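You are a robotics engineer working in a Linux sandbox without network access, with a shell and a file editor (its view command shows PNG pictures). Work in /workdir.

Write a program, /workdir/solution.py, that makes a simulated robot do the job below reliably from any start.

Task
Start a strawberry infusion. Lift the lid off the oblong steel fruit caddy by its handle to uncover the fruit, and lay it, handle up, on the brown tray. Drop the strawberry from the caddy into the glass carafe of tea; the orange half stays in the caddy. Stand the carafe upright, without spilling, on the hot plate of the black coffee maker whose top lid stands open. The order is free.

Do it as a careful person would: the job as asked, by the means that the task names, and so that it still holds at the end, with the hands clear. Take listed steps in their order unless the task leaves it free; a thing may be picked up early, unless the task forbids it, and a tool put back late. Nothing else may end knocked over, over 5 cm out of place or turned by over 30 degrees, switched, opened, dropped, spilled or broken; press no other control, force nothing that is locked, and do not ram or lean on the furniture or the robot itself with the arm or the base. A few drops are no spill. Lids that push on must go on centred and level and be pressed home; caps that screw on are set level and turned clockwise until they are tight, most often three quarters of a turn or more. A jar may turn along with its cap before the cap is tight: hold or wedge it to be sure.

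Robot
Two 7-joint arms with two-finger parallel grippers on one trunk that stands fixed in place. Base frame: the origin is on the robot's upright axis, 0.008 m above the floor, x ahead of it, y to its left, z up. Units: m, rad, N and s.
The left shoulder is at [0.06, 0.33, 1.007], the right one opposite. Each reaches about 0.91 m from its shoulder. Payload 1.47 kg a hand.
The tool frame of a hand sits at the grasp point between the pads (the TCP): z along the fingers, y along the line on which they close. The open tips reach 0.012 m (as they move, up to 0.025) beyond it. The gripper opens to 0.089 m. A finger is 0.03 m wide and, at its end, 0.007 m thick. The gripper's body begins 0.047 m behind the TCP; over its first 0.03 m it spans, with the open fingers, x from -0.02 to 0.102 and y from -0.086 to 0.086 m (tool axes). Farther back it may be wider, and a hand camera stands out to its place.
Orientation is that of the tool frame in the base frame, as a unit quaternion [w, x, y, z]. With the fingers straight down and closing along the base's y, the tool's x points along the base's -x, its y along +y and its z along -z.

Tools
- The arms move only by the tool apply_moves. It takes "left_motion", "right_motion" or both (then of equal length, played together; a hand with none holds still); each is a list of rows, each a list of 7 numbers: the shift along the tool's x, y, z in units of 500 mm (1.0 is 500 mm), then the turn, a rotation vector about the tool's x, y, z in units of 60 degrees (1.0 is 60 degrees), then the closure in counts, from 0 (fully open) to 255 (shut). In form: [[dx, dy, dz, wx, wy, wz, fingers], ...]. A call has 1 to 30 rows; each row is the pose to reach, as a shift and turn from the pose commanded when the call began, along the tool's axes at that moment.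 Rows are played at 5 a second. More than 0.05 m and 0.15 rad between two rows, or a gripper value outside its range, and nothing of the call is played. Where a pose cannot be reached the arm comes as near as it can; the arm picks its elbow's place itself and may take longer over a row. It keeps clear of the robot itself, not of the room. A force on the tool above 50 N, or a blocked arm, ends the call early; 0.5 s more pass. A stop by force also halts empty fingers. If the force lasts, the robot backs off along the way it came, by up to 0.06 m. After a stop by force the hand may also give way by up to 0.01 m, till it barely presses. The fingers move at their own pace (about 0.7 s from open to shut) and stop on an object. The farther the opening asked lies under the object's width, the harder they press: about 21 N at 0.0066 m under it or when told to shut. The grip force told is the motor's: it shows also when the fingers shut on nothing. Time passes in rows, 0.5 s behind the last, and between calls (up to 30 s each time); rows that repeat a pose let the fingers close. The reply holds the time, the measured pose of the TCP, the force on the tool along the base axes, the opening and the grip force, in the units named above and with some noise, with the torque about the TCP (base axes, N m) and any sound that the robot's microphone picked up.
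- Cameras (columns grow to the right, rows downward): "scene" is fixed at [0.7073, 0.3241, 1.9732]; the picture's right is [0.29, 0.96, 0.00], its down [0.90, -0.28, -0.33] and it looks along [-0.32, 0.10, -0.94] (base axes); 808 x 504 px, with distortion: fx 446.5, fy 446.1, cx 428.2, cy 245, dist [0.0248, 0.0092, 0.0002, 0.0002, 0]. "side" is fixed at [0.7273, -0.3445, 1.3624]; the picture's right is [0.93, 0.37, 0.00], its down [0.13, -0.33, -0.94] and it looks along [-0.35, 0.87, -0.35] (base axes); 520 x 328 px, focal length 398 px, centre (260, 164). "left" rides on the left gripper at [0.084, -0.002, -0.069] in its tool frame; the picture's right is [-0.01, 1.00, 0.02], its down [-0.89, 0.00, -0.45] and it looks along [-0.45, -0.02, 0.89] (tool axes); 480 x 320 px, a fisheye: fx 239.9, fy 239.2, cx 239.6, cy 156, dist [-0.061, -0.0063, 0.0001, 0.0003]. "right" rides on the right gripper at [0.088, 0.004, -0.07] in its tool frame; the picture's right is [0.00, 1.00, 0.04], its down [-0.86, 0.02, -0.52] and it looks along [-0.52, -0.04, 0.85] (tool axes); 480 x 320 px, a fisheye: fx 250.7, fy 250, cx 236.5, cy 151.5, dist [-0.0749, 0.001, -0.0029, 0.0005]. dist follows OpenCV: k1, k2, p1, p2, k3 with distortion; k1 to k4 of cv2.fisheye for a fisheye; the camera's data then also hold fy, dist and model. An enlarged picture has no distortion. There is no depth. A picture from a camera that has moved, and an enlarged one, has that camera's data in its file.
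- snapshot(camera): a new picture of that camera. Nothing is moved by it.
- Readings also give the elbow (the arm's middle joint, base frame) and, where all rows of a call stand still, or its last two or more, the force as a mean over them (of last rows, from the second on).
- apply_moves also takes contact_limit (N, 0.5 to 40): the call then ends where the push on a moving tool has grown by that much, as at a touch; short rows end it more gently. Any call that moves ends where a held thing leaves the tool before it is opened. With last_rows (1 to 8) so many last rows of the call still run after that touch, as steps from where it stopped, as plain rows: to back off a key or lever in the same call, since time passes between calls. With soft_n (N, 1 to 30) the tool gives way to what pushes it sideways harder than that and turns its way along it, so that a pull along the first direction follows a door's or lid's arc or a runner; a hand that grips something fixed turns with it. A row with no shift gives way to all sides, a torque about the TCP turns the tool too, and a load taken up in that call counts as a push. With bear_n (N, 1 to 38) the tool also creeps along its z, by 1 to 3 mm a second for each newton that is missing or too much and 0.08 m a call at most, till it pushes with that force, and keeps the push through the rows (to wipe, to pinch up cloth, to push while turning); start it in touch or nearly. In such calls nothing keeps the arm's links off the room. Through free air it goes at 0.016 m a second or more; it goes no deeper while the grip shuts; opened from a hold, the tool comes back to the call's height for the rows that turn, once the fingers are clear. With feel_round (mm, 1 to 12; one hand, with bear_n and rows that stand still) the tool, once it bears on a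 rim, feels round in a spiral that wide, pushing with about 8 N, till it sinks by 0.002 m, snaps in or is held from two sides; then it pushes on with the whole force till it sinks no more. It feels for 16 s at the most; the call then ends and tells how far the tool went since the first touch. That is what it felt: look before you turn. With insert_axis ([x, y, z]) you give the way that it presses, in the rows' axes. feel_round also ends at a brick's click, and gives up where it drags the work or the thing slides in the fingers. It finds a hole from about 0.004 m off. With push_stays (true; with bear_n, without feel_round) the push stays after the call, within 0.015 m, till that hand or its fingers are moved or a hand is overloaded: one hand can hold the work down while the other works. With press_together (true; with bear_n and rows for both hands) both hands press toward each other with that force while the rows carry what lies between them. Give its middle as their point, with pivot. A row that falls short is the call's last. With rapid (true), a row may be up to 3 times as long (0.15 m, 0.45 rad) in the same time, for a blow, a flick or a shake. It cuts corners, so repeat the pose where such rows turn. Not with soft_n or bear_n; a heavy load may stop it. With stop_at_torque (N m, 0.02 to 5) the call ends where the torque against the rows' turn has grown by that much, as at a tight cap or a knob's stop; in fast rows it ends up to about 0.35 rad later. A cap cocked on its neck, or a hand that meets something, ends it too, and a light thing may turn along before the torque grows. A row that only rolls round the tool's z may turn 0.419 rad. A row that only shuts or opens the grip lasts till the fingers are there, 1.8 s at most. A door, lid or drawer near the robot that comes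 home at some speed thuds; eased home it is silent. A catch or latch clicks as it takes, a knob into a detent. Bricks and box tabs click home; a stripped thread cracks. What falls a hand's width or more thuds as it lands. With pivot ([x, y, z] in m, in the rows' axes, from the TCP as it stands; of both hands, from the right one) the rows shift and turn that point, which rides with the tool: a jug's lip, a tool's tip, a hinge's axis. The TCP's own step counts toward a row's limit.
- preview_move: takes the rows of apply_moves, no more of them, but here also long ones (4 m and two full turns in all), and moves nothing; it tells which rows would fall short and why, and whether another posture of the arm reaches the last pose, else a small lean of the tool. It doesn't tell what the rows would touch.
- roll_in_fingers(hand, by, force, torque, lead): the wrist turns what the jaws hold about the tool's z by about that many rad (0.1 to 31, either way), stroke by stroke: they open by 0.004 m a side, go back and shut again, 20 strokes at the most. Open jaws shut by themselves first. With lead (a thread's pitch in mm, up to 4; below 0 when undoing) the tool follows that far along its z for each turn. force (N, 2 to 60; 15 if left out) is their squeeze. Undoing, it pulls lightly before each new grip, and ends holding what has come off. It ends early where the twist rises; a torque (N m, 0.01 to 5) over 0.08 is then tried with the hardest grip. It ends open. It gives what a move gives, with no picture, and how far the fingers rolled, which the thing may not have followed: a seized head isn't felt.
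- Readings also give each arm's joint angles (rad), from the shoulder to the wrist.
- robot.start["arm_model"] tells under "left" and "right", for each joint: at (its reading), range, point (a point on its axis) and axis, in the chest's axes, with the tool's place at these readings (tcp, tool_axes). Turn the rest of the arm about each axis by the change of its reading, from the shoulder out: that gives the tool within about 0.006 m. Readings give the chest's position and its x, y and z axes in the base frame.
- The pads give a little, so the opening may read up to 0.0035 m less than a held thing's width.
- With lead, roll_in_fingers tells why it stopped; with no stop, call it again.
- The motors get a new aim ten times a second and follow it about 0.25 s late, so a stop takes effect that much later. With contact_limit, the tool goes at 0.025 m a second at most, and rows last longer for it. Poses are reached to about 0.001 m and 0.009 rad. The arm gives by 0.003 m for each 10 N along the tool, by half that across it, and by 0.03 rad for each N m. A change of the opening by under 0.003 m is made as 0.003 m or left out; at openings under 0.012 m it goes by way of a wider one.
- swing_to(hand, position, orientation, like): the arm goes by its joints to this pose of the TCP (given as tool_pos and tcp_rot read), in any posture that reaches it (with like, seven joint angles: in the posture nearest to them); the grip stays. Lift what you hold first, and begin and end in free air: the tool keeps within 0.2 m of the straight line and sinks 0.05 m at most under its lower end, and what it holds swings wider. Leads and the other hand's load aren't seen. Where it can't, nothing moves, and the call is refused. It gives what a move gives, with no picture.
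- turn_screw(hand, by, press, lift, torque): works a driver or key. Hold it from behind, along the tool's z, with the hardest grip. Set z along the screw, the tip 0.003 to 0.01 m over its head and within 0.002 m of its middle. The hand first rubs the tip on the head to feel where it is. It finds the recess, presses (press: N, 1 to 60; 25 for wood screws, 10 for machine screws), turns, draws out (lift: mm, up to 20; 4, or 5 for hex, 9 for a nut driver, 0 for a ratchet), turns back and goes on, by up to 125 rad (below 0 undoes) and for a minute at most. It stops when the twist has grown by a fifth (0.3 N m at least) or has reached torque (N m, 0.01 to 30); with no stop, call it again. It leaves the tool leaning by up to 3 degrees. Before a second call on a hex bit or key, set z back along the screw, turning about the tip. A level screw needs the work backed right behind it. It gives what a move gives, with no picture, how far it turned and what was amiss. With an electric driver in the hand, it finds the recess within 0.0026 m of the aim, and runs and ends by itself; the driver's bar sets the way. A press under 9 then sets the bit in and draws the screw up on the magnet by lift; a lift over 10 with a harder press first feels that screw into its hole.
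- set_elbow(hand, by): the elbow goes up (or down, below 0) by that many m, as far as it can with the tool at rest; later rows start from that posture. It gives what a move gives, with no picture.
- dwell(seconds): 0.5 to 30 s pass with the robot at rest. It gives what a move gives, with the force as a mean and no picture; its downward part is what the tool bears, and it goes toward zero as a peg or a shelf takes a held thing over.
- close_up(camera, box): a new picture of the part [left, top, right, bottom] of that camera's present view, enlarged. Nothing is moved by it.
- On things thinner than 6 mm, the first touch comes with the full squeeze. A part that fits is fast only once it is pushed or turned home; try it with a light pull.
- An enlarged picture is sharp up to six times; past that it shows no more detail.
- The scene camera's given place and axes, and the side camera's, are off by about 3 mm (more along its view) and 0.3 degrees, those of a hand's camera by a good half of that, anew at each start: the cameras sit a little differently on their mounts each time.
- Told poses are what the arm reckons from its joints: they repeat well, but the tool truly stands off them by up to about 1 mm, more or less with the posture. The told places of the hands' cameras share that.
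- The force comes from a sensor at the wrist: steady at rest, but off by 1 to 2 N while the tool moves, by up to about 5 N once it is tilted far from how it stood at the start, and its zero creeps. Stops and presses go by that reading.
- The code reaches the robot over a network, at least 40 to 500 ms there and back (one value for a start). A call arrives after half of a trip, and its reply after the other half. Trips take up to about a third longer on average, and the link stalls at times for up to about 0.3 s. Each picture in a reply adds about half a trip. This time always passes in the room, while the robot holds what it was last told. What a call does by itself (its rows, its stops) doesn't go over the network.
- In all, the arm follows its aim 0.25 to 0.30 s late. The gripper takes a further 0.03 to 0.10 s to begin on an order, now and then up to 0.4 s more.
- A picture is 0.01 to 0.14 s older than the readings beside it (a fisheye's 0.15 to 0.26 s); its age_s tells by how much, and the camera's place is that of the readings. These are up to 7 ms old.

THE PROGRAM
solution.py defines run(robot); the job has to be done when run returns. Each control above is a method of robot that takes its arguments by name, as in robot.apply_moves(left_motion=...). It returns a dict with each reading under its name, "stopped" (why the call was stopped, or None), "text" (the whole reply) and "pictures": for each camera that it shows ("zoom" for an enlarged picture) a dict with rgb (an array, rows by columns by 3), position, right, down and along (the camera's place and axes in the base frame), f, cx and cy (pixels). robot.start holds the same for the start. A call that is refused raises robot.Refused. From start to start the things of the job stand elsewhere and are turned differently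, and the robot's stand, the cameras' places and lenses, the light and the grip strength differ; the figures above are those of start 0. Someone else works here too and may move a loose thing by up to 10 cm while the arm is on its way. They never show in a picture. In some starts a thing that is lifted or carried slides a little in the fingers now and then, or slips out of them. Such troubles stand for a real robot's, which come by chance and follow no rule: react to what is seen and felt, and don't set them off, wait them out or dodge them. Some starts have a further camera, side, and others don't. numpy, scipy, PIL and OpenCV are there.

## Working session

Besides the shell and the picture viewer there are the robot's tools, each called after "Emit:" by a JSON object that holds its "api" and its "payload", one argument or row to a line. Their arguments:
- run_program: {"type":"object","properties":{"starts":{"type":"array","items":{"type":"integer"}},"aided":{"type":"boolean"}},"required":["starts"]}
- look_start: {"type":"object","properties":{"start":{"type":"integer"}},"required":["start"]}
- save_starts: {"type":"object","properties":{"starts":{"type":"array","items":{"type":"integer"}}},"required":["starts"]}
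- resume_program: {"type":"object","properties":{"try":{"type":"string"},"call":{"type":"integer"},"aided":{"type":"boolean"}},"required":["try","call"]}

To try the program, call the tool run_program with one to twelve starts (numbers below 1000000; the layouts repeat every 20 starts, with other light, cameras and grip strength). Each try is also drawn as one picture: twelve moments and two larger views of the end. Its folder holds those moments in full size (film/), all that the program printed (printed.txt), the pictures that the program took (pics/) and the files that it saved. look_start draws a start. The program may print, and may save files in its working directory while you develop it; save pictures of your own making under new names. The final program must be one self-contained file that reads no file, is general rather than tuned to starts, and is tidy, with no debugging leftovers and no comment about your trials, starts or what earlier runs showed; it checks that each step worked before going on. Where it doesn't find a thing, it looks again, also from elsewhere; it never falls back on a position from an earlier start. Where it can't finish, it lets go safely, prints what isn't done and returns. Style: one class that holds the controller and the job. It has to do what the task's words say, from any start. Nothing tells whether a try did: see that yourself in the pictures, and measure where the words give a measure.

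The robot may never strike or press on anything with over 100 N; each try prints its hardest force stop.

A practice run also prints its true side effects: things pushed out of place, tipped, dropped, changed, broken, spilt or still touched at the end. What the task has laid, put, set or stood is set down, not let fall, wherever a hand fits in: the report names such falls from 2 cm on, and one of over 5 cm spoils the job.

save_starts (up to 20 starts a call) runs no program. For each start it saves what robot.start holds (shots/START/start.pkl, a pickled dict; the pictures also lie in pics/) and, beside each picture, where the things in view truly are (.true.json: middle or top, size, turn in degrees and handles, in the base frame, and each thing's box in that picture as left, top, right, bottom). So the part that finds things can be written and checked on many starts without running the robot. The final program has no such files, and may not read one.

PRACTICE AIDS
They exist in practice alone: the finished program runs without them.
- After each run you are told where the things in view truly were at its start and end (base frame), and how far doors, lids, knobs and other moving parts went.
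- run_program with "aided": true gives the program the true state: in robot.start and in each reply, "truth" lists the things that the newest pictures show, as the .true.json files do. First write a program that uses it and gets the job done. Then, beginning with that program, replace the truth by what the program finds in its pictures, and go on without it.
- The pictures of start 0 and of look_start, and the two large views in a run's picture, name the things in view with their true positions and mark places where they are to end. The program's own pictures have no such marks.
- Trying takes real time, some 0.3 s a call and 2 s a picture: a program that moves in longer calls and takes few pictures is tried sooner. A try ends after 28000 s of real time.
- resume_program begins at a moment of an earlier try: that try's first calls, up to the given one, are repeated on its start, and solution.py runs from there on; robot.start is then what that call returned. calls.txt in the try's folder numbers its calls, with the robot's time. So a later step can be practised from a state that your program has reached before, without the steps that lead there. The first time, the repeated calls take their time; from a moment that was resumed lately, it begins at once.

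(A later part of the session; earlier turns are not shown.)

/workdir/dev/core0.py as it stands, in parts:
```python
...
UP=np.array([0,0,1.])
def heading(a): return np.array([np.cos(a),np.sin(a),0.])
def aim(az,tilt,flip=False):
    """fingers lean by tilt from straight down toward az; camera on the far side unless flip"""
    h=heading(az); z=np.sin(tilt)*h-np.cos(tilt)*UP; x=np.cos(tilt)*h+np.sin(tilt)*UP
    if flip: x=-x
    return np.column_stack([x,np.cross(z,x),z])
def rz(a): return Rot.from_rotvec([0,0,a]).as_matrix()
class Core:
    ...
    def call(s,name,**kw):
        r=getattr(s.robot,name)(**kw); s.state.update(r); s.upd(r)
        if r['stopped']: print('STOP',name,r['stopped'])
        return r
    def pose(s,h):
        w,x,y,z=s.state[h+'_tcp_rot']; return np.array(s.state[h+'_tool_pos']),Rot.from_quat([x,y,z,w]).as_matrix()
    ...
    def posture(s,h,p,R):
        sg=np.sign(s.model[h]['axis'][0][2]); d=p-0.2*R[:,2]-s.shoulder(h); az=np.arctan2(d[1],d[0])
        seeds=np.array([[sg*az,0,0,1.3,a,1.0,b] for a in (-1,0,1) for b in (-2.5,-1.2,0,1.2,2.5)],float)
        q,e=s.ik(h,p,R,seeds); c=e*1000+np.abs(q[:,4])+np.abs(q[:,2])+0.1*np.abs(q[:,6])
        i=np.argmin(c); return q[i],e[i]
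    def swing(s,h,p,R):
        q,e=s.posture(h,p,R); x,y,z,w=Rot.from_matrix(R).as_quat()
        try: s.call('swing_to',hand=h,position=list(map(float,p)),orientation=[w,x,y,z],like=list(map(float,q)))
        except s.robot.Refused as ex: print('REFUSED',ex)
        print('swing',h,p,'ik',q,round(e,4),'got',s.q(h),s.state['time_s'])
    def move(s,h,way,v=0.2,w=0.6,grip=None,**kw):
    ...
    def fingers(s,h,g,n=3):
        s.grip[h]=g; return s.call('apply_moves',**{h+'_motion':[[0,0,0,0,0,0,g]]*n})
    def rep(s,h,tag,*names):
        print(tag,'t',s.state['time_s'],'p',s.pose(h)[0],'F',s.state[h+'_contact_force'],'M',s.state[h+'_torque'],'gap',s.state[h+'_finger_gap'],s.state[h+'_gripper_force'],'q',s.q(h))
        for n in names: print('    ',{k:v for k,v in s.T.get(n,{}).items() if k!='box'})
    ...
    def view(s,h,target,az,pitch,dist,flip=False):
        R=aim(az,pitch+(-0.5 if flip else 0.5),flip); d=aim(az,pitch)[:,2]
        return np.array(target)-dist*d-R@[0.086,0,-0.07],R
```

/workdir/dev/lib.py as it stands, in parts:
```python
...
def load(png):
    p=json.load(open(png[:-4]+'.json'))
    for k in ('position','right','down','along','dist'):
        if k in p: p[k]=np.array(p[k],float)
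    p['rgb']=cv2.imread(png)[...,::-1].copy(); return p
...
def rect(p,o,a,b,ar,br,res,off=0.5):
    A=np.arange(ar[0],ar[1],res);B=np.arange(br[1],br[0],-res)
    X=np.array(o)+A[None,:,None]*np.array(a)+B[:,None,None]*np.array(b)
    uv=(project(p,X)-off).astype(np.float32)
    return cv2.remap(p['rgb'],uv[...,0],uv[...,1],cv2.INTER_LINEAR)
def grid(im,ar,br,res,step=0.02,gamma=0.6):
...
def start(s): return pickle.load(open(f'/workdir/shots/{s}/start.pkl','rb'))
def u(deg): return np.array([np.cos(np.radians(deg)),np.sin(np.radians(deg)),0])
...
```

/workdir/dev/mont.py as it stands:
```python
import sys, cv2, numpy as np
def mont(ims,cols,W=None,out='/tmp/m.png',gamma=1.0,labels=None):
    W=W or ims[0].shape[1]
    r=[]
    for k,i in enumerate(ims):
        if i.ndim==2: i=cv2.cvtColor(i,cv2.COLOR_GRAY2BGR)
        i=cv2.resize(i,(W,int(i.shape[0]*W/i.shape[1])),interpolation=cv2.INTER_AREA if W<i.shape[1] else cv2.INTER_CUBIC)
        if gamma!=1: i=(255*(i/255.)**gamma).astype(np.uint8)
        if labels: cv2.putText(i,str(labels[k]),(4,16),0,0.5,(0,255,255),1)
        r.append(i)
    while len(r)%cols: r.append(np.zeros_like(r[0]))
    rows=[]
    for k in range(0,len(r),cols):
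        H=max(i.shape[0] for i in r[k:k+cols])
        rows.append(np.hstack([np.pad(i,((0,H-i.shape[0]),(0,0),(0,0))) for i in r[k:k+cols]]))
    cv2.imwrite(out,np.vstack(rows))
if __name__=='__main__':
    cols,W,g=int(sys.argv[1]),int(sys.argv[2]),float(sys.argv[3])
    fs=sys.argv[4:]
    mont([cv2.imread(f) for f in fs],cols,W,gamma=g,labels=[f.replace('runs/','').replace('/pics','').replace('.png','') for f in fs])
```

View /tmp/m.png

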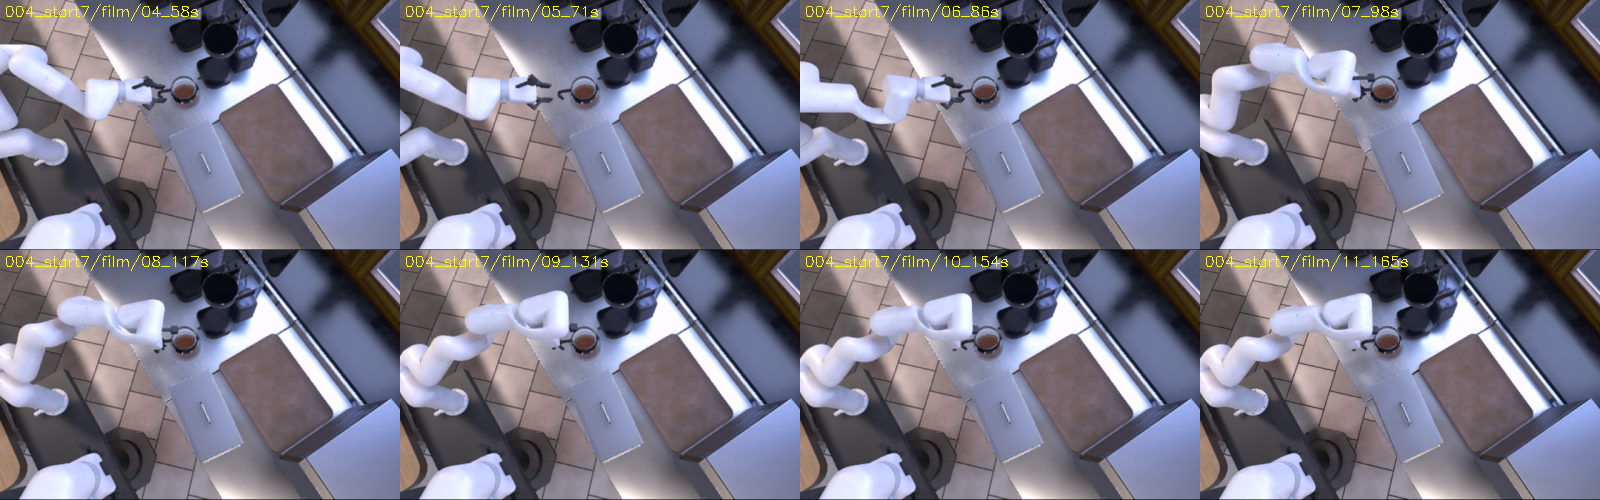

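```bash
cd /workdir; cat > dev/e2.py <<'E'
def run(robot):
    c=Core(robot); h='left'; D=np.radians
    np.set_printoptions(precision=2)
    def car():
        t=c.T['coffee carafe']; ha=D(t['yaw']+180); ax=np.array(t['centre'])-0.023*heading(ha); ax[2]=t['foot_top_z'][0]; return ax,ha,t
    ax,ha,t=car()
    c.swing(h,ax+0.25*UP+0.1*heading(ha),aim(ha+np.pi,D(20)))
    def W(R):
        c.call('dwell',seconds=1); return np.r_[c.state[h+'_contact_force'][2],R.T@c.state[h+'_torque']]
    def sw(p,R):
        q,e=c.posture(h,p,R); x,y,z,w=Rot.from_matrix(R).as_quat()
        try: c.call('swing_to',hand=h,position=list(map(float,p)),orientation=[w,x,y,z],like=list(map(float,q)))
        except robot.Refused as ex: print('REFUSED',ex)
    for tilt,r_,z_ in ((0,48,138),(0,48,130),(25,48,134),(0,48,122)):
        ax,ha,t=car(); R=aim(0,D(tilt)); g=ax+r_/1000*R[:,1]+z_/1000*UP
        c.move(h,[(g-0.06*R[:,2],R)],grip=150); c.move(h,[(g,R)],v=0.08); w0=W(R)
        c.fingers(h,255); gap=c.state[h+'_finger_gap']; w2=W(R); t0=car()[2]
        c.move(h,[(g+0.03*UP,R)],v=0.03); w1=W(R); t1=car()[2]
        print('rim',tilt,r_,z_,'gap',gap,c.state[h+'_gripper_force'],'shut',w2-w0,t0['tilt'],'lift',w1-w0,t1['tilt'],t1['foot_top_z'],1000*(np.array(t1['centre'])-t['centre']))
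        c.move(h,[(g+0.001*UP,R)],v=0.03,w=0.2); c.fingers(h,150); c.move(h,[(g-0.08*R[:,2],R)])
    for tilt,r_,z_,G in ((0,98,116,255),(0,96,105,255),(0,102,95,255),(0,72,122,255),(0,88,122,255),(15,96,106,255),(20,100,95,255),(30,96,108,255),(45,92,110,255),(45,98,118,255),(45,98,118,250),(45,98,118,242),(45,104,124,255),(55,106,120,255),(55,100,116,255),(55,104,112,255),(55,97,121,255),(60,88,110,255),(70,85,108,255),(80,84,108,255),(90,84,110,255),(75,100,112,255)):
        ax,ha,t=car(); R=aim(ha+np.pi,D(tilt)); g=ax+r_/1000*heading(ha)+z_/1000*UP
        c.move(h,[(g-0.08*R[:,2],R)],grip=110)
        if c.q(h)[5]<0 and tilt<50: sw(g-0.08*R[:,2]+0.08*UP,R); c.move(h,[(g-0.08*R[:,2],R)])
        c.move(h,[(g,R)],v=0.08); w0=W(R); err=np.linalg.norm(c.pose(h)[0]-g)
        c.fingers(h,G); gap=c.state[h+'_finger_gap']
        c.move(h,[(g+0.03*UP,R)],v=0.03); w1=W(R); t1=car()[2]['tilt']
        c.move(h,[(g+0.005*UP,R)],v=0.03)
        c.move(h,[(g+0.005*UP,aim(ha+np.pi,D(tilt-11)))],w=0.1); w2=W(R); t2=car()[2]['tilt']
        print(tilt,r_,z_,G,'err %.3f gap'%err,gap,c.state[h+'_gripper_force'],'lift',(w1-w0)[[0,2]],t1,'press',(w2-w0)[[0,2]],t2,c.q(h)[[2,4,5]])
        c.move(h,[(g+0.001*UP,aim(ha+np.pi,D(tilt-6)))],v=0.03,w=0.2); c.fingers(h,110); c.move(h,[(g-0.08*R[:,2],R)])
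E
cat dev/core0.py dev/e2.py > solution.py
```

```text
(no output)
```

Emit:
{"api": "run_program", "payload": {
  "starts": [7],
  "aided": true
}}

```text
start 7: the program ran to its end; ended at 518 s after 305 calls; force stops 0; side effects: none; picture: runs/005_start7/film.png
truly, at the start (base frame, m): pan lid middle [0.604, -0.122, 0.977], turned -9.0 degrees; serving tray middle [0.914, -0.195, 0.869], turned 88.0 degrees; coffee carafe middle [0.672, 0.191, 0.927], turned -25.0 degrees; front coffee maker hot plate top [0.886, 0.205, 0.894], turned -100.0 degrees
truly, at the end (base frame, m): pan lid middle [0.604, -0.122, 0.977], turned -9.0 degrees; serving tray middle [0.914, -0.195, 0.869], turned 88.0 degrees; coffee carafe middle [0.668, 0.197, 0.927], turned -46.0 degrees; front coffee maker hot plate top [0.886, 0.205, 0.894], turned -100.0 degrees; front coffee maker switch middle [0.8, 0.221, 0.874], turned to -0.0 degrees (shut 0.0, open 44.0); middle coffee maker switch middle [0.795, 0.444, 0.874], turned to -0.0 degrees (shut 0.0, open 44.0); middle coffee maker middle [0.93, 0.424, 1.004], turned -98.0 degrees; front coffee maker middle [0.936, 0.196, 1.004], turned -100.0 degrees; middle coffee maker lid middle [0.932, 0.424, 1.157], turned to -0.0 degrees (shut 0.0, open 100.0); food pan middle [0.601, -0.126, 0.91], turned -9.0 degrees
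truly, parts that move: front coffee maker switch turns from 0 (shut) to 44 (open) degrees: -0 at the start, -0 to -0 on the way, -0 at the end; middle coffee maker switch turns from 0 (shut) to 44 (open) degrees: -0 at the start, -0 to -0 on the way, -0 at the end; middle coffee maker lid turns from 0 (shut) to 100 (open) degrees: -0 at the start, -0 to -0 on the way, -0 at the end
[0.886, 1.041] [-2.  2. 37.]
rim 25 48 134 gap 0.0087 27.7 shut [ 2.6  -0.05 -0.02 -0.01] 4 lift [-4.8  -0.19  0.01 -0.1 ] 3 [0.887, 1.029] [10.  1. 31.]
rim 0 48 122 gap 0.0105 28.0 shut [ 0.   -0.16 -0.01  0.01] 10 lift [-4.8  -0.35 -0.03  0.  ] 11 [0.883, 1.057] [ 0.  5. 43.]
0 98 116 255 err 0.000 gap 0.0139 28.1 lift [-2.5  -0.15] 12 press [-1.6   0.06] 3 [ 0.06 -0.13  1.53]
0 96 105 255 err 0.001 gap 0.0139 28.0 lift [-0.9   0.04] 12 press [-1.8   0.09] 3 [ 0.07 -0.13  1.48]
0 102 95 255 err 0.000 gap 0.0139 28.1 lift [-1.9  -0.04] 12 press [-1.3   0.07] 3 [ 0.07 -0.13  1.44]
0 72 122 255 err 0.000 gap 0.0136 27.6 lift [-5.2 -0.3] 0 press [2.4  0.55] 4 [ 0.08 -0.13  1.54]
0 88 122 255 err 0.001 gap 0.0139 27.8 lift [-3.  -0.1] 12 press [-1.4   0.11] 3 [ 0.08 -0.14  1.53]
15 96 106 255 err 0.001 gap 0.0139 27.8 lift [-2.7  -0.11] 11 press [-2.5  -0.08] 2 [0.09 0.01 1.12]
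20 100 95 255 err 0.001 gap 0.0139 27.6 lift [-1.4  -0.01] 12 press [-2.4  -0.01] 2 [0.08 0.09 0.99]
30 96 108 255 err 0.001 gap 0.0136 27.8 lift [-5.1  -0.47] 0 press [0.5  0.47] 3 [0.07 0.31 0.82]
45 92 110 255 err 0.000 gap 0.0136 27.9 lift [-5.1 -0.4] 2 press [1.6  0.38] 3 [0.   0.73 0.63]
45 98 118 255 err 0.001 gap 0.0136 27.9 lift [-5.   -0.47] 0 press [1.6  0.35] 3 [-0.01  0.72  0.66]
45 98 118 250 err 0.000 gap 0.0136 28.2 lift [-5.2  -0.41] 2 press [1.2  0.36] 3 [-0.03  0.73  0.64]
45 98 118 242 err 0.000 gap 0.0136 25.1 lift [-4.9  -0.48] 5 press [1.3  0.28] 1 [-0.05  0.69  0.67]
45 104 124 255 err 0.001 gap 0.0139 28.1 lift [-5.  -0.5] 1 press [1.1  0.37] 2 [-0.06  0.72  0.67]
55 106 120 255 err 0.001 gap 0.0139 27.5 lift [-5.2  -0.48] 2 press [1.5  0.41] 2 [-0.13  1.06  0.62]
55 100 116 255 err 0.001 gap 0.0136 28.2 lift [-4.9  -0.47] 1 press [2.  0.4] 3 [-0.14  1.1   0.62]
55 104 112 255 err 0.001 gap 0.0136 28.5 lift [-4.8  -0.52] 3 press [2.1  0.45] 2 [-0.14  1.07  0.61]
55 97 121 255 err 0.001 gap 0.0139 27.6 lift [-5.   -0.45] 0 press [2.4  0.46] 3 [-0.14  1.09  0.61]
60 88 110 255 err 0.001 gap 0.0136 27.7 lift [-5.1 -0.4] 1 press [1.4  0.41] 4 [-0.17  1.29  0.61]
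70 85 108 255 err 0.000 gap 0.0136 27.9 lift [-4.6  -0.42] 1 press [1.6  0.35] 3 [-0.22  1.6   0.71]
80 84 108 255 err 0.001 gap 0.0136 28.6 lift [-5.   -0.37] 0 press [1.9  0.38] 3 [-0.26  1.83  0.87]
90 84 110 255 err 0.001 gap 0.0139 28.2 lift [-4.8  -0.35] 13 press [-2.4  -0.08] 1 [-0.27  1.98  1.04]
75 100 112 255 err 0.001 gap 0.0139 27.8 lift [-3.9  -0.21] 15 press [-2.1 -0.1] 2 [-0.22  1.67  0.77]
```

```bash
cd /workdir; head -4 runs/005_start7/printed.txt | cut -c1-200; cat > dev/e3.py <<'E'
def run(robot):
    c=Core(robot); h='left'; D=np.radians
    np.set_printoptions(precision=2)
    def car():
        t=c.T['coffee carafe']; ha=D(t['yaw']+180); ax=np.array(t['centre'])-0.023*heading(ha); ax[2]=t['foot_top_z'][0]; return ax,ha,t
    ax,ha,t=car(); ax0,ha0=ax,ha
    c.swing(h,ax+0.25*UP+0.1*heading(ha),aim(ha+np.pi,D(20),True))
    def W(R):
        c.call('dwell',seconds=1); return np.r_[c.state[h+'_contact_force'][2],R.T@c.state[h+'_torque']]
    L=[(0,r,z) for r,z in ((70,122),(74,128),(78,122),(82,122),(74,134))]+[(-20,r,z) for r,z in ((73,128),(77,128))]+[(20,r,z) for r,z in ((78,124),(82,124),(86,124))]
    L+=[(35,r,z) for r,z in ((81,121),(85,121),(89,121),(82,127),(86,127),(90,127),(84,133),(84,115),(88,115))]+[(45,r,z) for r,z in ((83,121),(87,121),(85,127),(90,127),(86,115))]
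    for k,(tilt,r_,z_) in enumerate(L):
        ax,ha,t=car(); R=aim(ha+np.pi,D(tilt),True); g=ax+r_/1000*heading(ha)+z_/1000*UP
        c.move(h,[(g-0.05*R[:,2],R),(g-0.01*R[:,2],R),(g,R)],v=0.08,grip=150); w0=W(R); err=np.linalg.norm(c.pose(h)[0]-g)
        c.fingers(h,255,1); gap=c.state[h+'_finger_gap']; d=1000*(car()[0]-ax)@heading(ha)
        R=aim(ha0+np.pi,D(tilt),True); g=ax0+r_/1000*heading(ha0)+z_/1000*UP
        c.move(h,[(g+0.03*UP,R)],v=0.03); w1=W(R); t1=car()[2]
        if k in (10,): c.call('snapshot',camera=h); c.call('close_up',camera='side',box=[130,80,350,220])
        c.move(h,[(g+0.005*UP,R),(g+0.005*UP,aim(ha0+np.pi,D(tilt-11),True))],w=0.15,v=0.03); w2=W(R); t2=car()[2]['tilt']
        print(tilt,r_,z_,'err %.3f d %.0f gap'%(err,d),gap,c.state[h+'_gripper_force'],'lift',(w1-w0)[[0,2]],t1['tilt'],'%.3f %.3f'%tuple(np.array(t1['foot_top_z'])-ax0[2]),'press',(w2-w0)[[2]],c.q(h)[[2,5,6]])
        c.move(h,[(g+0.001*UP,aim(ha0+np.pi,D(tilt-6),True))],v=0.03,w=0.2); c.fingers(h,150,1); c.move(h,[(g-0.05*R[:,2],R)])
E
cat dev/core0.py dev/e3.py > solution.py
```

```text
swing left [0.6  0.22 1.11] ik [ 0.16 -0.01  0.    1.76  0.11  1.06 -0.31] 0.0 got [ 0.35 -0.01 -0.2   1.76  0.11  1.06 -0.31] 3.2
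rim 0 48 138 gap 0.0087 28.5 shut [ 0.1   0.2  -0.07  0.06] 0 lift [-5.4  -0.24  0.01  0.  ] 2 [0.885, 1.025] [ 0. -6. 28.]
rim 0 48 130 gap 0.0121 27.8 shut [-0.2  -0.27 -0.03  0.  ] 0 lift [-5.   -0.2  -0.04  0.  ] 7 [0.886, 1.041] [-2.  2. 37.]
rim 25 48 134 gap 0.0087 27.7 shut [ 2.6  -0.05 -0.02 -0.01] 4 lift [-4.8  -0.19  0.01 -0.1 ] 3 [0.887, 1.029] [10.  1. 31.]
```

Emit:
{"api": "run_program", "payload": {
  "starts": [27,47],
  "aided": true
}}

```text
start 27: the program ran to its end; ended at 448 s after 243 calls; force stops 1, the hardest at 54 N; side effects: none; picture: runs/006_start27/film.png
truly, at the start (base frame, m): pan lid middle [0.604, -0.122, 0.977], turned -9.0 degrees; serving tray middle [0.914, -0.195, 0.869], turned 88.0 degrees; coffee carafe middle [0.672, 0.191, 0.927], turned -25.0 degrees; front coffee maker hot plate top [0.886, 0.205, 0.894], turned -100.0 degrees
truly, at the end (base frame, m): pan lid middle [0.604, -0.122, 0.977], turned -9.0 degrees; serving tray middle [0.914, -0.195, 0.869], turned 88.0 degrees; coffee carafe middle [0.669, 0.192, 0.927], turned -25.0 degrees; front coffee maker hot plate top [0.886, 0.205, 0.894], turned -100.0 degrees; front coffee maker switch middle [0.801, 0.221, 0.874], turned to -0.0 degrees (shut 0.0, open 44.0); middle coffee maker switch middle [0.795, 0.444, 0.874], turned to -0.0 degrees (shut 0.0, open 44.0); food pan middle [0.601, -0.126, 0.91], turned -9.0 degrees; front coffee maker middle [0.936, 0.196, 1.004], turned -100.0 degrees; middle coffee maker middle [0.93, 0.424, 1.004], turned -98.0 degrees; middle coffee maker lid middle [0.932, 0.424, 1.157], turned to -0.0 degrees (shut 0.0, open 100.0)
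truly, parts that move: front coffee maker switch turns from 0 (shut) to 44 (open) degrees: -0 at the start, -0 to -0 on the way, -0 at the end; middle coffee maker switch turns from 0 (shut) to 44 (open) degrees: -0 at the start, -0 to -0 on the way, -0 at the end; middle coffee maker lid turns from 0 (shut) to 100 (open) degrees: -0 at the start, -0 to -0 on the way, -0 at the end
36] 0 0.030 0.165 press [-0.4] [-0.24  1.58  2.86]
-20 73 128 err 0.051 d 0 gap 0.0 21.9 lift [ 0.1  -0.08] 0 0.000 0.134 press [-0.05] [-0.21  2.18  2.87]
-20 77 128 err 0.028 d 0 gap 0.0 22.0 lift [-0.4  -0.02] 0 0.000 0.134 press [-0.01] [-0.19  2.16  2.87]
STOP apply_moves stopped in row 3 (left hand): the force on the tool passed its limit at 54 N (the readings are from after the stop); the commanded pose is now the measured one
20 78 124 err 0.001 d 0 gap 0.0134 27.7 lift [-5.1   0.29] 0 0.030 0.165 press [-0.38] [-1.23  1.12  2.53]
20 82 124 err 0.001 d 0 gap 0.0134 27.5 lift [-5.1   0.45] 1 0.028 0.164 press [-0.2] [-1.22  1.1   2.54]
20 86 124 err 0.001 d -0 gap 0.0134 28.1 lift [-5.4   0.43] 1 0.027 0.165 press [-0.27] [-1.23  1.09  2.55]
35 81 121 err 0.001 d 0 gap 0.0134 28.4 lift [-5.2   0.34] 0 0.030 0.165 press [-0.46] [-1.94  0.56  2.92]
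STOP apply_moves stopped in row 5 (left hand): the held thing left the tool; the commanded pose is now the measured one
STOP apply_moves stopped in row 1 (left hand): the held thing left the tool; the commanded pose is now the measured one
35 85 121 err 0.001 d 0 gap 0.0134 21.8 lift [ 0.1  -0.03] 0 0.000 0.134 press [-0.04] [-1.85  0.46  2.4 ]
35 89 121 err 0.001 d 1 gap 0.0134 28.2 lift [-5.3   0.39] 0 0.030 0.166 press [-0.35] [-1.39  0.65  2.52]
35 82 127 err 0.001 d 0 gap 0.0134 28.5 lift [-5.2   0.47] 1 0.030 0.167 press [-0.23] [-1.46  0.75  2.42]
35 86 127 err 0.001 d 0 gap 0.0141 27.7 lift [-5.1   0.39] 0 0.029 0.165 press [-0.33] [-1.46  0.69  2.46]
35 90 127 err 0.001 d -1 gap 0.0141 28.0 lift [-4.9   0.49] 0 0.029 0.164 press [-0.44] [-1.45  0.65  2.53]
35 84 133 err 0.000 d 0 gap 0.0141 28.0 lift [-5.5   0.37] 1 0.028 0.165 press [-0.12] [-1.84  0.62  2.91]
35 84 115 err 0.000 d 0 gap 0.0134 27.8 lift [-4.5   0.38] 0 0.030 0.165 press [-0.43] [-1.95  0.56  2.9 ]
35 88 115 err 0.001 d 0 gap 0.0134 27.8 lift [-5.3   0.38] 1 0.028 0.164 press [-0.41] [-1.89  0.56  2.9 ]
45 83 121 err 0.000 d 0 gap 0.0134 27.6 lift [-4.4   0.42] 0 0.029 0.165 press [-0.59] [-2.03  0.34  2.53]
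45 87 121 err 0.000 d 0 gap 0.0134 28.2 lift [-5.3   0.38] 0 0.029 0.164 press [-0.61] [-2.04  0.34  2.49]
45 85 127 err 0.001 d 0 gap 0.0141 27.8 lift [-2.8   0.19] 20 -0.006 0.182 press [-0.25] [-2.02  0.37  2.52]
45 90 127 err 0.001 d 0 gap 0.0141 28.3 lift [-4.2   0.43] 3 0.024 0.168 press [-0.12] [-1.98  0.39  2.46]
45 86 115 err 0.001 d 0 gap 0.0134 27.9 lift [-5.1   0.37] 0 0.029 0.165 press [-0.48] [-2.09  0.31  2.51]

start 47: the program ran to its end; ended at 438 s after 243 calls; force stops 0; side effects: none; picture: runs/006_start47/film.png
truly, at the start (base frame, m): pan lid middle [0.604, -0.122, 0.977], turned -9.0 degrees; serving tray middle [0.914, -0.195, 0.869], turned 88.0 degrees; coffee carafe middle [0.672, 0.191, 0.927], turned -25.0 degrees; front coffee maker hot plate top [0.886, 0.205, 0.894], turned -100.0 degrees
truly, at the end (base frame, m): pan lid middle [0.604, -0.122, 0.977], turned -9.0 degrees; serving tray middle [0.914, -0.195, 0.869], turned 88.0 degrees; coffee carafe middle [0.671, 0.192, 0.927], turned -25.0 degrees; front coffee maker hot plate top [0.886, 0.205, 0.894], turned -100.0 degrees; front coffee maker switch middle [0.8, 0.221, 0.874], turned to -0.0 degrees (shut 0.0, open 44.0); middle coffee maker switch middle [0.795, 0.444, 0.874], turned to -0.0 degrees (shut 0.0, open 44.0); food pan middle [0.601, -0.126, 0.91], turned -9.0 degrees; front coffee maker middle [0.936, 0.196, 1.004], turned -100.0 degrees; middle coffee maker middle [0.93, 0.424, 1.004], turned -98.0 degrees; middle coffee maker lid middle [0.932, 0.424, 1.157], turned to -0.0 degrees (shut 0.0, open 100.0)
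truly, parts that move: front coffee maker switch turns from 0 (shut) to 44 (open) degrees: -0 at the start, -0 to -0 on the way, -0 at the end; middle coffee maker switch turns from 0 (shut) to 44 (open) degrees: -0 at the start, -0 to -0 on the way, -0 at the end; middle coffee maker lid turns from 0 (shut) to 100 (open) degrees: -0 at the start, -0 to -0 on the way, -0 at the end
 0.027 0.163 press [-0.37] [-0.17  1.55  2.88]
0 74 128 err 0.001 d 0 gap 0.0137 27.9 lift [-4.9   0.29] 1 0.029 0.165 press [-0.54] [-0.18  1.56  2.88]
0 78 122 err 0.001 d 0 gap 0.0137 28.3 lift [-5.7   0.36] 3 0.022 0.166 press [-0.23] [-0.19  1.54  2.88]
0 82 122 err 0.001 d 0 gap 0.0137 28.5 lift [-5.3   0.33] 3 0.019 0.165 press [-0.29] [-0.19  1.52  2.87]
0 74 134 err 0.001 d 0 gap 0.0137 27.7 lift [-5.    0.31] 0 0.030 0.165 press [-0.47] [-0.2   1.57  2.88]
-20 73 128 err 0.050 d 0 gap 0.0 22.2 lift [0.1  0.04] 0 0.000 0.134 press [-0.12] [-0.2   2.09  2.88]
-20 77 128 err 0.030 d 0 gap 0.0 22.2 lift [-0.3   0.01] 0 0.000 0.134 press [-0.01] [-0.14  2.18  2.89]
20 78 124 err 0.000 d 0 gap 0.0137 28.2 lift [-4.9   0.34] 1 0.029 0.165 press [-0.47] [-0.19  0.99  2.85]
20 82 124 err 0.000 d 0 gap 0.0137 28.4 lift [-5.3   0.39] 0 0.029 0.164 press [-0.39] [-0.18  0.99  2.84]
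20 86 124 err 0.001 d 0 gap 0.0137 28.0 lift [-5.4   0.41] 0 0.029 0.163 press [-0.39] [-0.18  0.99  2.85]
35 81 121 err 0.001 d 1 gap 0.0137 28.2 lift [-5.    0.32] 1 0.029 0.166 press [-0.65] [-0.2   0.58  2.72]
35 85 121 err 0.001 d 0 gap 0.0137 27.2 lift [-4.9  0.4] 0 0.028 0.164 press [-0.56] [-0.2   0.59  2.73]
35 89 121 err 0.001 d 0 gap 0.0137 27.5 lift [-4.8   0.43] 1 0.026 0.163 press [-0.47] [-0.21  0.59  2.74]
35 82 127 err 0.001 d 0 gap 0.0137 28.0 lift [-5.2   0.37] 0 0.029 0.165 press [-0.54] [-0.2   0.6   2.73]
35 86 127 err 0.001 d 0 gap 0.0141 27.7 lift [-5.1   0.34] 1 0.028 0.165 press [-0.64] [-0.2   0.6   2.74]
35 90 127 err 0.001 d -0 gap 0.0141 28.3 lift [-4.7   0.39] 0 0.029 0.163 press [-0.56] [-0.2   0.6   2.73]
35 84 133 err 0.001 d 0 gap 0.0141 28.4 lift [-5.2   0.35] 0 0.029 0.164 press [-0.14] [-0.19  0.63  2.75]
35 84 115 err 0.001 d 0 gap 0.0137 27.8 lift [-4.9   0.44] 1 0.030 0.165 press [-0.45] [-0.2   0.57  2.73]
35 88 115 err 0.001 d 0 gap 0.0137 28.2 lift [-4.9   0.37] 1 0.027 0.163 press [-0.5] [-0.21  0.57  2.72]
45 83 121 err 0.001 d 0 gap 0.0137 28.0 lift [-5.3   0.32] 0 0.029 0.165 press [-0.69] [-0.35  0.34  2.53]
45 87 121 err 0.000 d 0 gap 0.0137 28.4 lift [-5.    0.35] 0 0.029 0.165 press [-0.39] [-0.44  0.33  2.53]
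45 85 127 err 0.001 d 0 gap 0.0141 27.9 lift [-4.2   0.18] 18 -0.006 0.180 press [-0.27] [-0.49  0.37  2.59]
45 90 127 err 0.001 d 0 gap 0.0141 28.3 lift [ 2.   -0.16] 21 -0.007 0.186 press [-0.22] [-0.53  0.4   2.59]
45 86 115 err 0.000 d 0 gap 0.0137 27.8 lift [-5.    0.38] 0 0.030 0.166 press [-0.56] [-0.7   0.32  2.52]
```

```bash
cd /workdir; cat > dev/e4.py <<'E'
def rows(c,h,way):
    p0,R0=c.pose(h)
    return [[*map(float,R0.T@(p-p0)/0.5),*map(float,Rot.from_matrix(R0.T@R).as_rotvec()/(np.pi/3)),c.grip[h]] for p,R in way]
def run(robot):
    c=Core(robot); h='left'; D=np.radians
    np.set_printoptions(precision=3)
    S=robot.start['pictures']['side']; rec=[]
    p=np.array([0.52,0.2,1.15]); d=p+0.1*UP-S['position']; d/=np.linalg.norm(d); a=np.arctan2(d[1],d[0]); e=np.arcsin(d[2])
    R=aim(a,e)
    def shot():
        X=p-0.12*R[:,2]-S['position']; z=X@S['along']; u,v=S['cx']+S['f']*(X@S['right'])/z,S['cy']+S['f']*(X@S['down'])/z; k=S['f']*0.17/z
        r=c.call('close_up',camera='side',box=[int(max(0,u-1.58*k)),int(max(0,v-k)),int(min(520,u+1.58*k)),int(v+k)]); rec.append((r['pictures']['zoom'],c.pose(h),c.state[h+'_finger_gap']))
    c.swing(h,p,R)
    for g in (0,100,255): c.fingers(h,g); shot()
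    c.swing(h,p,R@rz(np.pi/2)); shot(); c.fingers(h,0); shot()
    pickle.dump(rec,open('grip.pkl','wb'))
    c.swing(h,np.array([0.35,0.55,1.25]),aim(0.5,0))
    h='right'
    L=c.T['pan lid']; T=c.T['serving tray']; g=np.array(L['handles'][0]); la=D(L['yaw']); ta=D(T['yaw']-90)
    c.swing(h,*c.view(h,g,la,D(10),0.28)); c.call('snapshot',camera=h)
    R=aim(la,D(38))@rz(np.pi/2); G=g-0.012*R[:,2]
    c.swing(h,G-0.1*R[:,2],R); c.fingers(h,175); c.rep(h,'pre'); c.call('snapshot',camera=h)
    r=c.move(h,[(G,R)],v=0.05,contact_limit=4); c.rep(h,'at','pan lid'); c.fingers(h,255); c.rep(h,'shut','pan lid')
    c.move(h,[(G+0.03*UP,R)],v=0.05); c.rep(h,'lift','pan lid')
    R2=rz(ta-la)@R; E=np.array(T['centre']); E[2]=T['foot_top_z'][0]+0.003+0.031; E=E-0.012*R2[:,2]
    for sh in (0,0.01,0.02,0.03,0.04):
        e=E-sh*heading(ta); top=e.copy(); top[2]=G[2]+0.03
        print(sh,robot.preview_move(right_motion=rows(c,h,[(top,R2),(e,R2)])), c.posture(h,e,R2))
    e=E-0.015*heading(ta); top=e.copy(); top[2]=G[2]+0.03
    r=c.move(h,[(top,R2)]); print(r['text'][:400],list(r)); c.rep(h,'top','pan lid');print(top)
    c.move(h,[(e+0.02*UP,R2)]); c.rep(h,'low','pan lid'); print(e)
    r=c.move(h,[(e-0.01*UP,R2)],v=0.02,contact_limit=3); c.rep(h,'down','pan lid'); c.call('snapshot',camera='side')
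    c.fingers(h,175); c.move(h,[(c.pose(h)[0]-0.06*R2[:,2]+0.02*UP,R2),(G+0.1*UP,R)],v=0.15); c.rep(h,'free','pan lid','food pan'); c.fingers(h,0)
    c.swing(h,*c.view(h,g-0.13*UP,la,D(0),0.34)); r=c.call('snapshot',camera=h); c.call('close_up',camera=h,box=[120,60,360,240]); print([t for t in r['truth'] if 'straw' in t['name'] or 'orange' in t['name']])
    c.call('snapshot',camera='scene')
E
cat dev/core0.py dev/e4.py > solution.py
```

```text
(no output)
```

Emit:
{"api": "run_program", "payload": {
  "starts": [4],
  "aided": true
}}

```text
start 4: the program ran to its end; ended at 49 s after 36 calls; force stops 0; side effects: none; picture: runs/007_start4/film.png
truly, at the start (base frame, m): pan lid middle [0.594, -0.076, 0.968], turned 0.0 degrees; serving tray middle [0.902, -0.09, 0.86], turned 98.0 degrees; coffee carafe middle [0.607, 0.455, 0.918], turned 179.0 degrees; front coffee maker hot plate top [0.845, 0.305, 0.885], turned -95.0 degrees
truly, at the end (base frame, m): pan lid middle [0.89, -0.091, 0.878], turned 7.0 degrees; serving tray middle [0.902, -0.09, 0.86], turned 98.0 degrees; strawberry middle [0.575, -0.02, 0.87], turned -1.0 degrees; coffee carafe middle [0.607, 0.455, 0.918], turned 179.0 degrees; front coffee maker hot plate top [0.845, 0.305, 0.885], turned -95.0 degrees; food pan middle [0.593, -0.084, 0.901], turned -2.0 degrees; orange half middle [0.59, -0.164, 0.873], turned -2.0 degrees
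truly, parts that move: microwave door turns from 0 (shut) to 95 (open) degrees: 0 at the start, 0 to 0 on the way, 0 at the end
'left_finger_gap', 'left_gripper_force', 'left_joint angles', 'left_elbow', 'right_tool_pos', 'right_tcp_rot', 'right_contact_force', 'right_torque', 'right_finger_gap', 'right_gripper_force', 'right_joint angles', 'right_elbow', 'right hand out of reach, approached as far as the arm can', "right joints allow a turn about the tool's z of", 'chest position', 'chest axes', 'truth', 'pictures']
top t 35.8 p [ 0.863 -0.093  1.021] F [0.3, -0.2, -1.7] M [0.02, 0.05, 0.02] gap 0.0079 28.1 q [ 0.281  1.063  0.105  0.543 -0.25   0.892  1.836]
     {'name': 'pan lid', 'centre': [0.872, -0.091, 0.995], 'size': [0.177, 0.316, 0.037], 'yaw': 6.0, 'tilt': 1, 'foot_top_z': [0.974, 1.015], 'handles': [[0.872, -0.091, 1.008]]}
[ 0.88  -0.093  1.02 ]
low t 37.0 p [ 0.881 -0.094  0.918] F [0.1, -0.9, -0.8] M [0.08, 0.07, 0.06] gap 0.0079 28.1 q [ 0.272  1.196  0.079  0.6   -0.255  0.691  1.85 ]
     {'name': 'pan lid', 'centre': [0.891, -0.092, 0.892], 'size': [0.177, 0.316, 0.037], 'yaw': 7.0, 'tilt': 0, 'foot_top_z': [0.873, 0.912], 'handles': [[0.891, -0.092, 0.906]]}
[ 0.88  -0.093  0.894]
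STOP apply_moves stopped in row 5 (right hand): the force on the tool changed by as much as was asked; the commanded pose now lies on the row's line, as far along as the tool got
down t 38.7 p [ 0.88  -0.093  0.904] F [0.8, -0.1, -1.1] M [0.03, 0.06, 0.03] gap 0.0079 28.2 q [ 0.272  1.197  0.073  0.632 -0.253  0.665  1.857]
     {'name': 'pan lid', 'centre': [0.89, -0.091, 0.878], 'size': [0.177, 0.316, 0.037], 'yaw': 7.0, 'tilt': 0, 'foot_top_z': [0.859, 0.897], 'handles': [[0.89, -0.091, 0.891]]}
free t 43.7 p [ 0.587 -0.076  1.09 ] F [0.4, 0.1, 0.1] M [-0.01, 0.03, -0.02] gap 0.0281 0.0 q [ 0.546 -0.04  -0.016  1.972 -0.518  0.684  2.416]
     {'name': 'pan lid', 'centre': [0.89, -0.091, 0.878], 'size': [0.177, 0.316, 0.037], 'yaw': 7.0, 'tilt': 1, 'foot_top_z': [0.858, 0.898], 'handles': [[0.89, -0.091, 0.891]]}
     {'name': 'food pan', 'centre': [0.593, -0.084, 0.901], 'size': [0.181, 0.32, 0.1], 'yaw': -2.0, 'tilt': 0, 'foot_top_z': [0.851, 0.951]}
swing right [ 0.552 -0.076  1.088] ik [ 0.561 -0.068 -0.     1.934 -0.34   0.872  0.727] 0.0 got [ 0.59  -0.066 -0.028  1.932 -0.342  0.873  0.73 ] 48.1
[{'name': 'strawberry', 'centre': [0.575, -0.02, 0.87], 'size': [0.039, 0.034, 0.029], 'yaw': -1.0, 'tilt': 0, 'foot_top_z': [0.855, 0.884]}, {'name': 'orange half', 'centre': [0.59, -0.164, 0.873], 'size': [0.072, 0.072, 0.035], 'yaw': -2.0, 'tilt': 0, 'foot_top_z': [0.855, 0.89]}]
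```

```bash
cd /workdir; grep -v "^swing" runs/007_start4/printed.txt | sed -n '2,20p' | sed "s/'truth'.*//" | cut -c1-420; ls runs/007_start4/pics/*.png | xargs -n1 basename | tr '\n' ' '
cat > /tmp/a.py <<'E'
import sys; sys.path.insert(0,'/workdir/dev')
from lib import *
ims=[]
for k,(p,(o,R),gap) in enumerate(pickle.load(open('runs/007_start4/grip.pkl','rb'))):
    ar,br,res=(-0.12,0.12),(-0.04,0.32),0.0007
    print(gap)
    ims.append(grid(rect(p,o,R[:,1 if k<3 else 0],-R[:,2],ar,br,res),ar,br,res,0.02,0.7))
mont(ims,5,out='/tmp/m1.png')
E
python3 /tmp/a.py; python3 dev/mont.py 3 480 0.8 $(ls runs/007_start4/pics/*.png | tail -6)
```

```text
at t 29.8 p [ 0.587 -0.077  0.991] F [0.5, -0.2, 0.3] M [0.01, 0.07, 0.0] gap 0.0281 0.0 q [ 0.476  0.056  0.017  2.131 -0.721  0.454  2.639]
     {'name': 'pan lid', 'centre': [0.594, -0.076, 0.968], 'size': [0.177, 0.316, 0.037], 'yaw': 0.0, 'tilt': 0, 'foot_top_z': [0.949, 0.987], 'handles': [[0.594, -0.076, 0.981]]}
shut t 31.5 p [ 0.587 -0.076  0.99 ] F [0.4, -0.3, 0.3] M [-0.1, 0.07, 0.03] gap 0.0076 28.3 q [ 0.478  0.058  0.017  2.128 -0.723  0.457  2.641]
     {'name': 'pan lid', 'centre': [0.594, -0.075, 0.968], 'size': [0.177, 0.316, 0.037], 'yaw': -1.0, 'tilt': 0, 'foot_top_z': [0.949, 0.987], 'handles': [[0.594, -0.075, 0.981]]}
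lift t 32.9 p [ 0.586 -0.076  1.022] F [0.6, -0.2, -2.1] M [0.02, 0.07, 0.02] gap 0.0076 28.0 q [ 0.478  0.014  0.03   2.094 -0.637  0.522  2.555]
     {'name': 'pan lid', 'centre': [0.593, -0.076, 1.0], 'size': [0.177, 0.316, 0.037], 'yaw': -1.0, 'tilt': 0, 'foot_top_z': [0.98, 1.019], 'handles': [[0.593, -0.076, 1.013]]}
0 {'stopped': None, 'text': 'right hand would fall short: row 1, 2 (row 1: the arm is stretched; short by 0.031 m and 0.017 rad; no clear posture reaches the last pose from here)', 'right hand would fall short': 'row 1, 2 (row 1: the arm is stretched; short by 0.031 m and 0.017 rad; no clear posture reaches the last pose from here)', 
0.01 {'stopped': None, 'text': 'right hand would fall short: row 1, 2 (row 1: the arm is stretched; short by 0.021 m and 0.017 rad; another posture of the arm reaches the last pose)', 'right hand would fall short': 'row 1, 2 (row 1: the arm is stretched; short by 0.021 m and 0.017 rad; another posture of the arm reaches the last pose)', 
0.02 {'stopped': None, 'text': 'right hand would fall short: row 1 (row 1: the arm is stretched; short by 0.01 m and 0.0 rad; another posture of the arm reaches the last pose)', 'right hand would fall short': 'row 1 (row 1: the arm is stretched; short by 0.01 m and 0.0 rad; another posture of the arm reaches the last pose)', 
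0.03 {'stopped': None, 'text': 'every row is in reach', 'every row is in reach': '', 
0.04 {'stopped': None, 'text': 'every row is in reach', 'every row is in reach': '', 
time_s: 35.8
left_tool_pos: [0.3499, 0.5499, 1.25]
left_tcp_rot: [-0.001, 0.969, 0.247, 0.0]
left_contact_force: [0.2, 0.1, -0.4]
left_torque: [-0.01, 0.04, 0.01]
left_finger_gap: 0.0889
left_gripper_force: 0.1
left_joint angles: [-0.578, -0.199, -0.056, 1.412, -0.012, 1.927, -0.138]
000_left.png 000_right.png 000_scene.png 000_side.png 003_zoom.png 006_zoom.png 008_zoom.png 010_zoom.png 013_zoom.png 017_right.png 020_right.png 034_side.png 040_right.png 041_zoom.png 042_scene.png 0.0889
0.054
0.0
0.0
0.0889
```

View /tmp/m1.png

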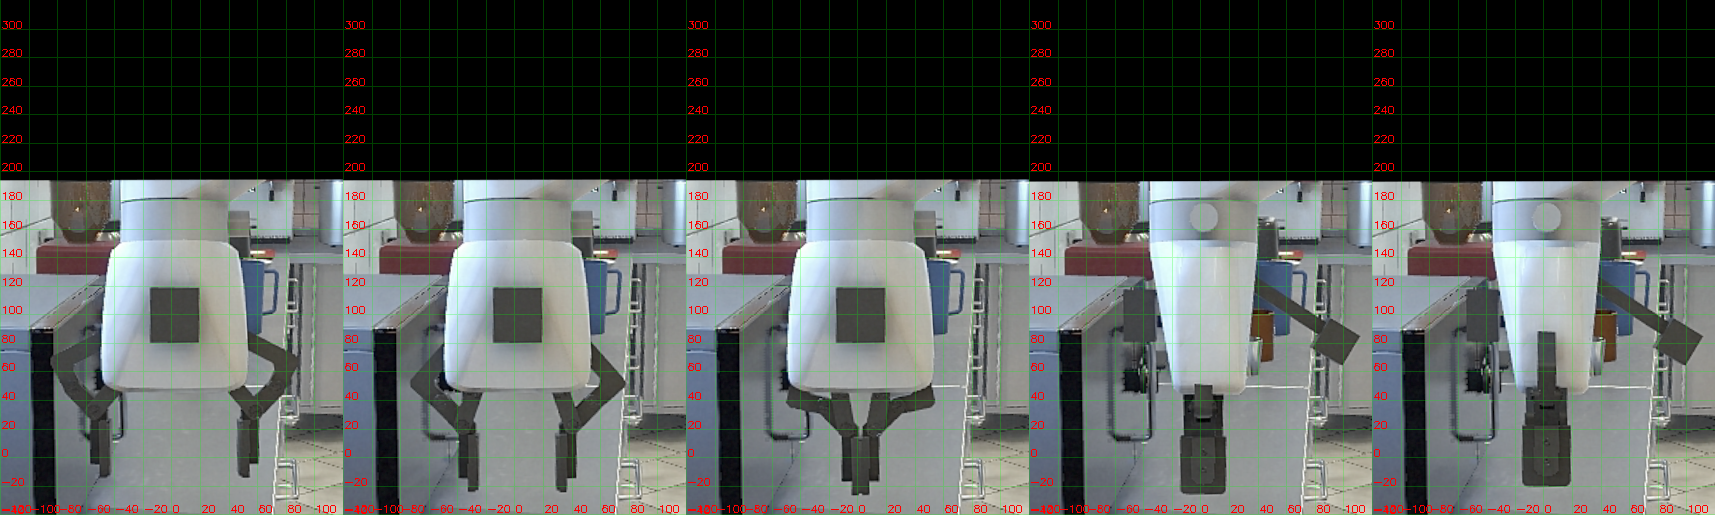

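View /tmp/m.png

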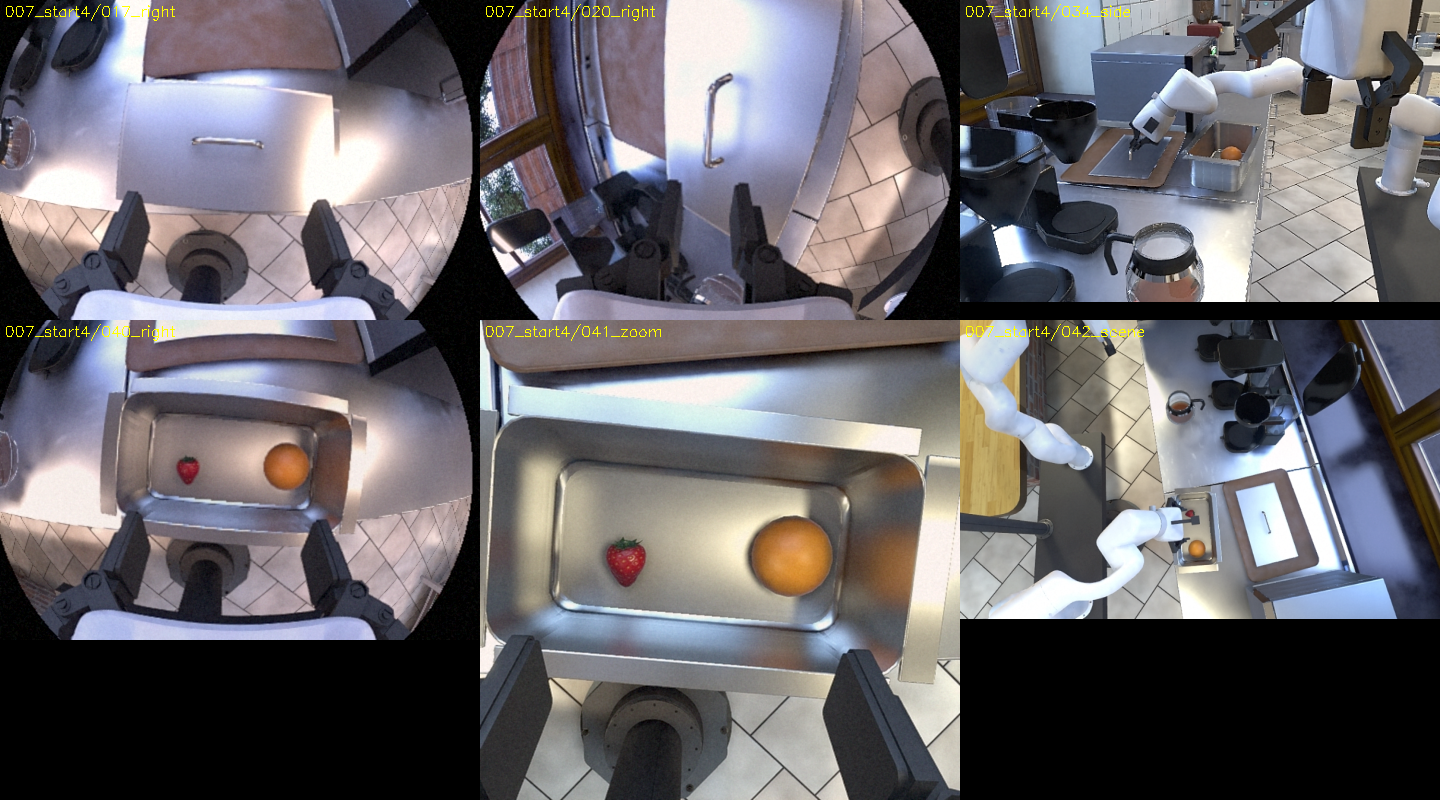

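```bash
cd /workdir; cat > /tmp/a.py <<'E'
import sys; sys.path.insert(0,'/workdir/dev')
from lib import *
p=load('runs/007_start4/pics/041_zoom.png'); ar,br,res=(-0.18,0.18),(-0.11,0.11),0.0005
mont([grid(rect(p,[0.593,-0.084,z],u(88),-u(-2),ar,br,res),ar,br,res,0.02,1) for z in (0.951,0.855)],2)
E
python3 /tmp/a.py
```

```text
(no output)
```

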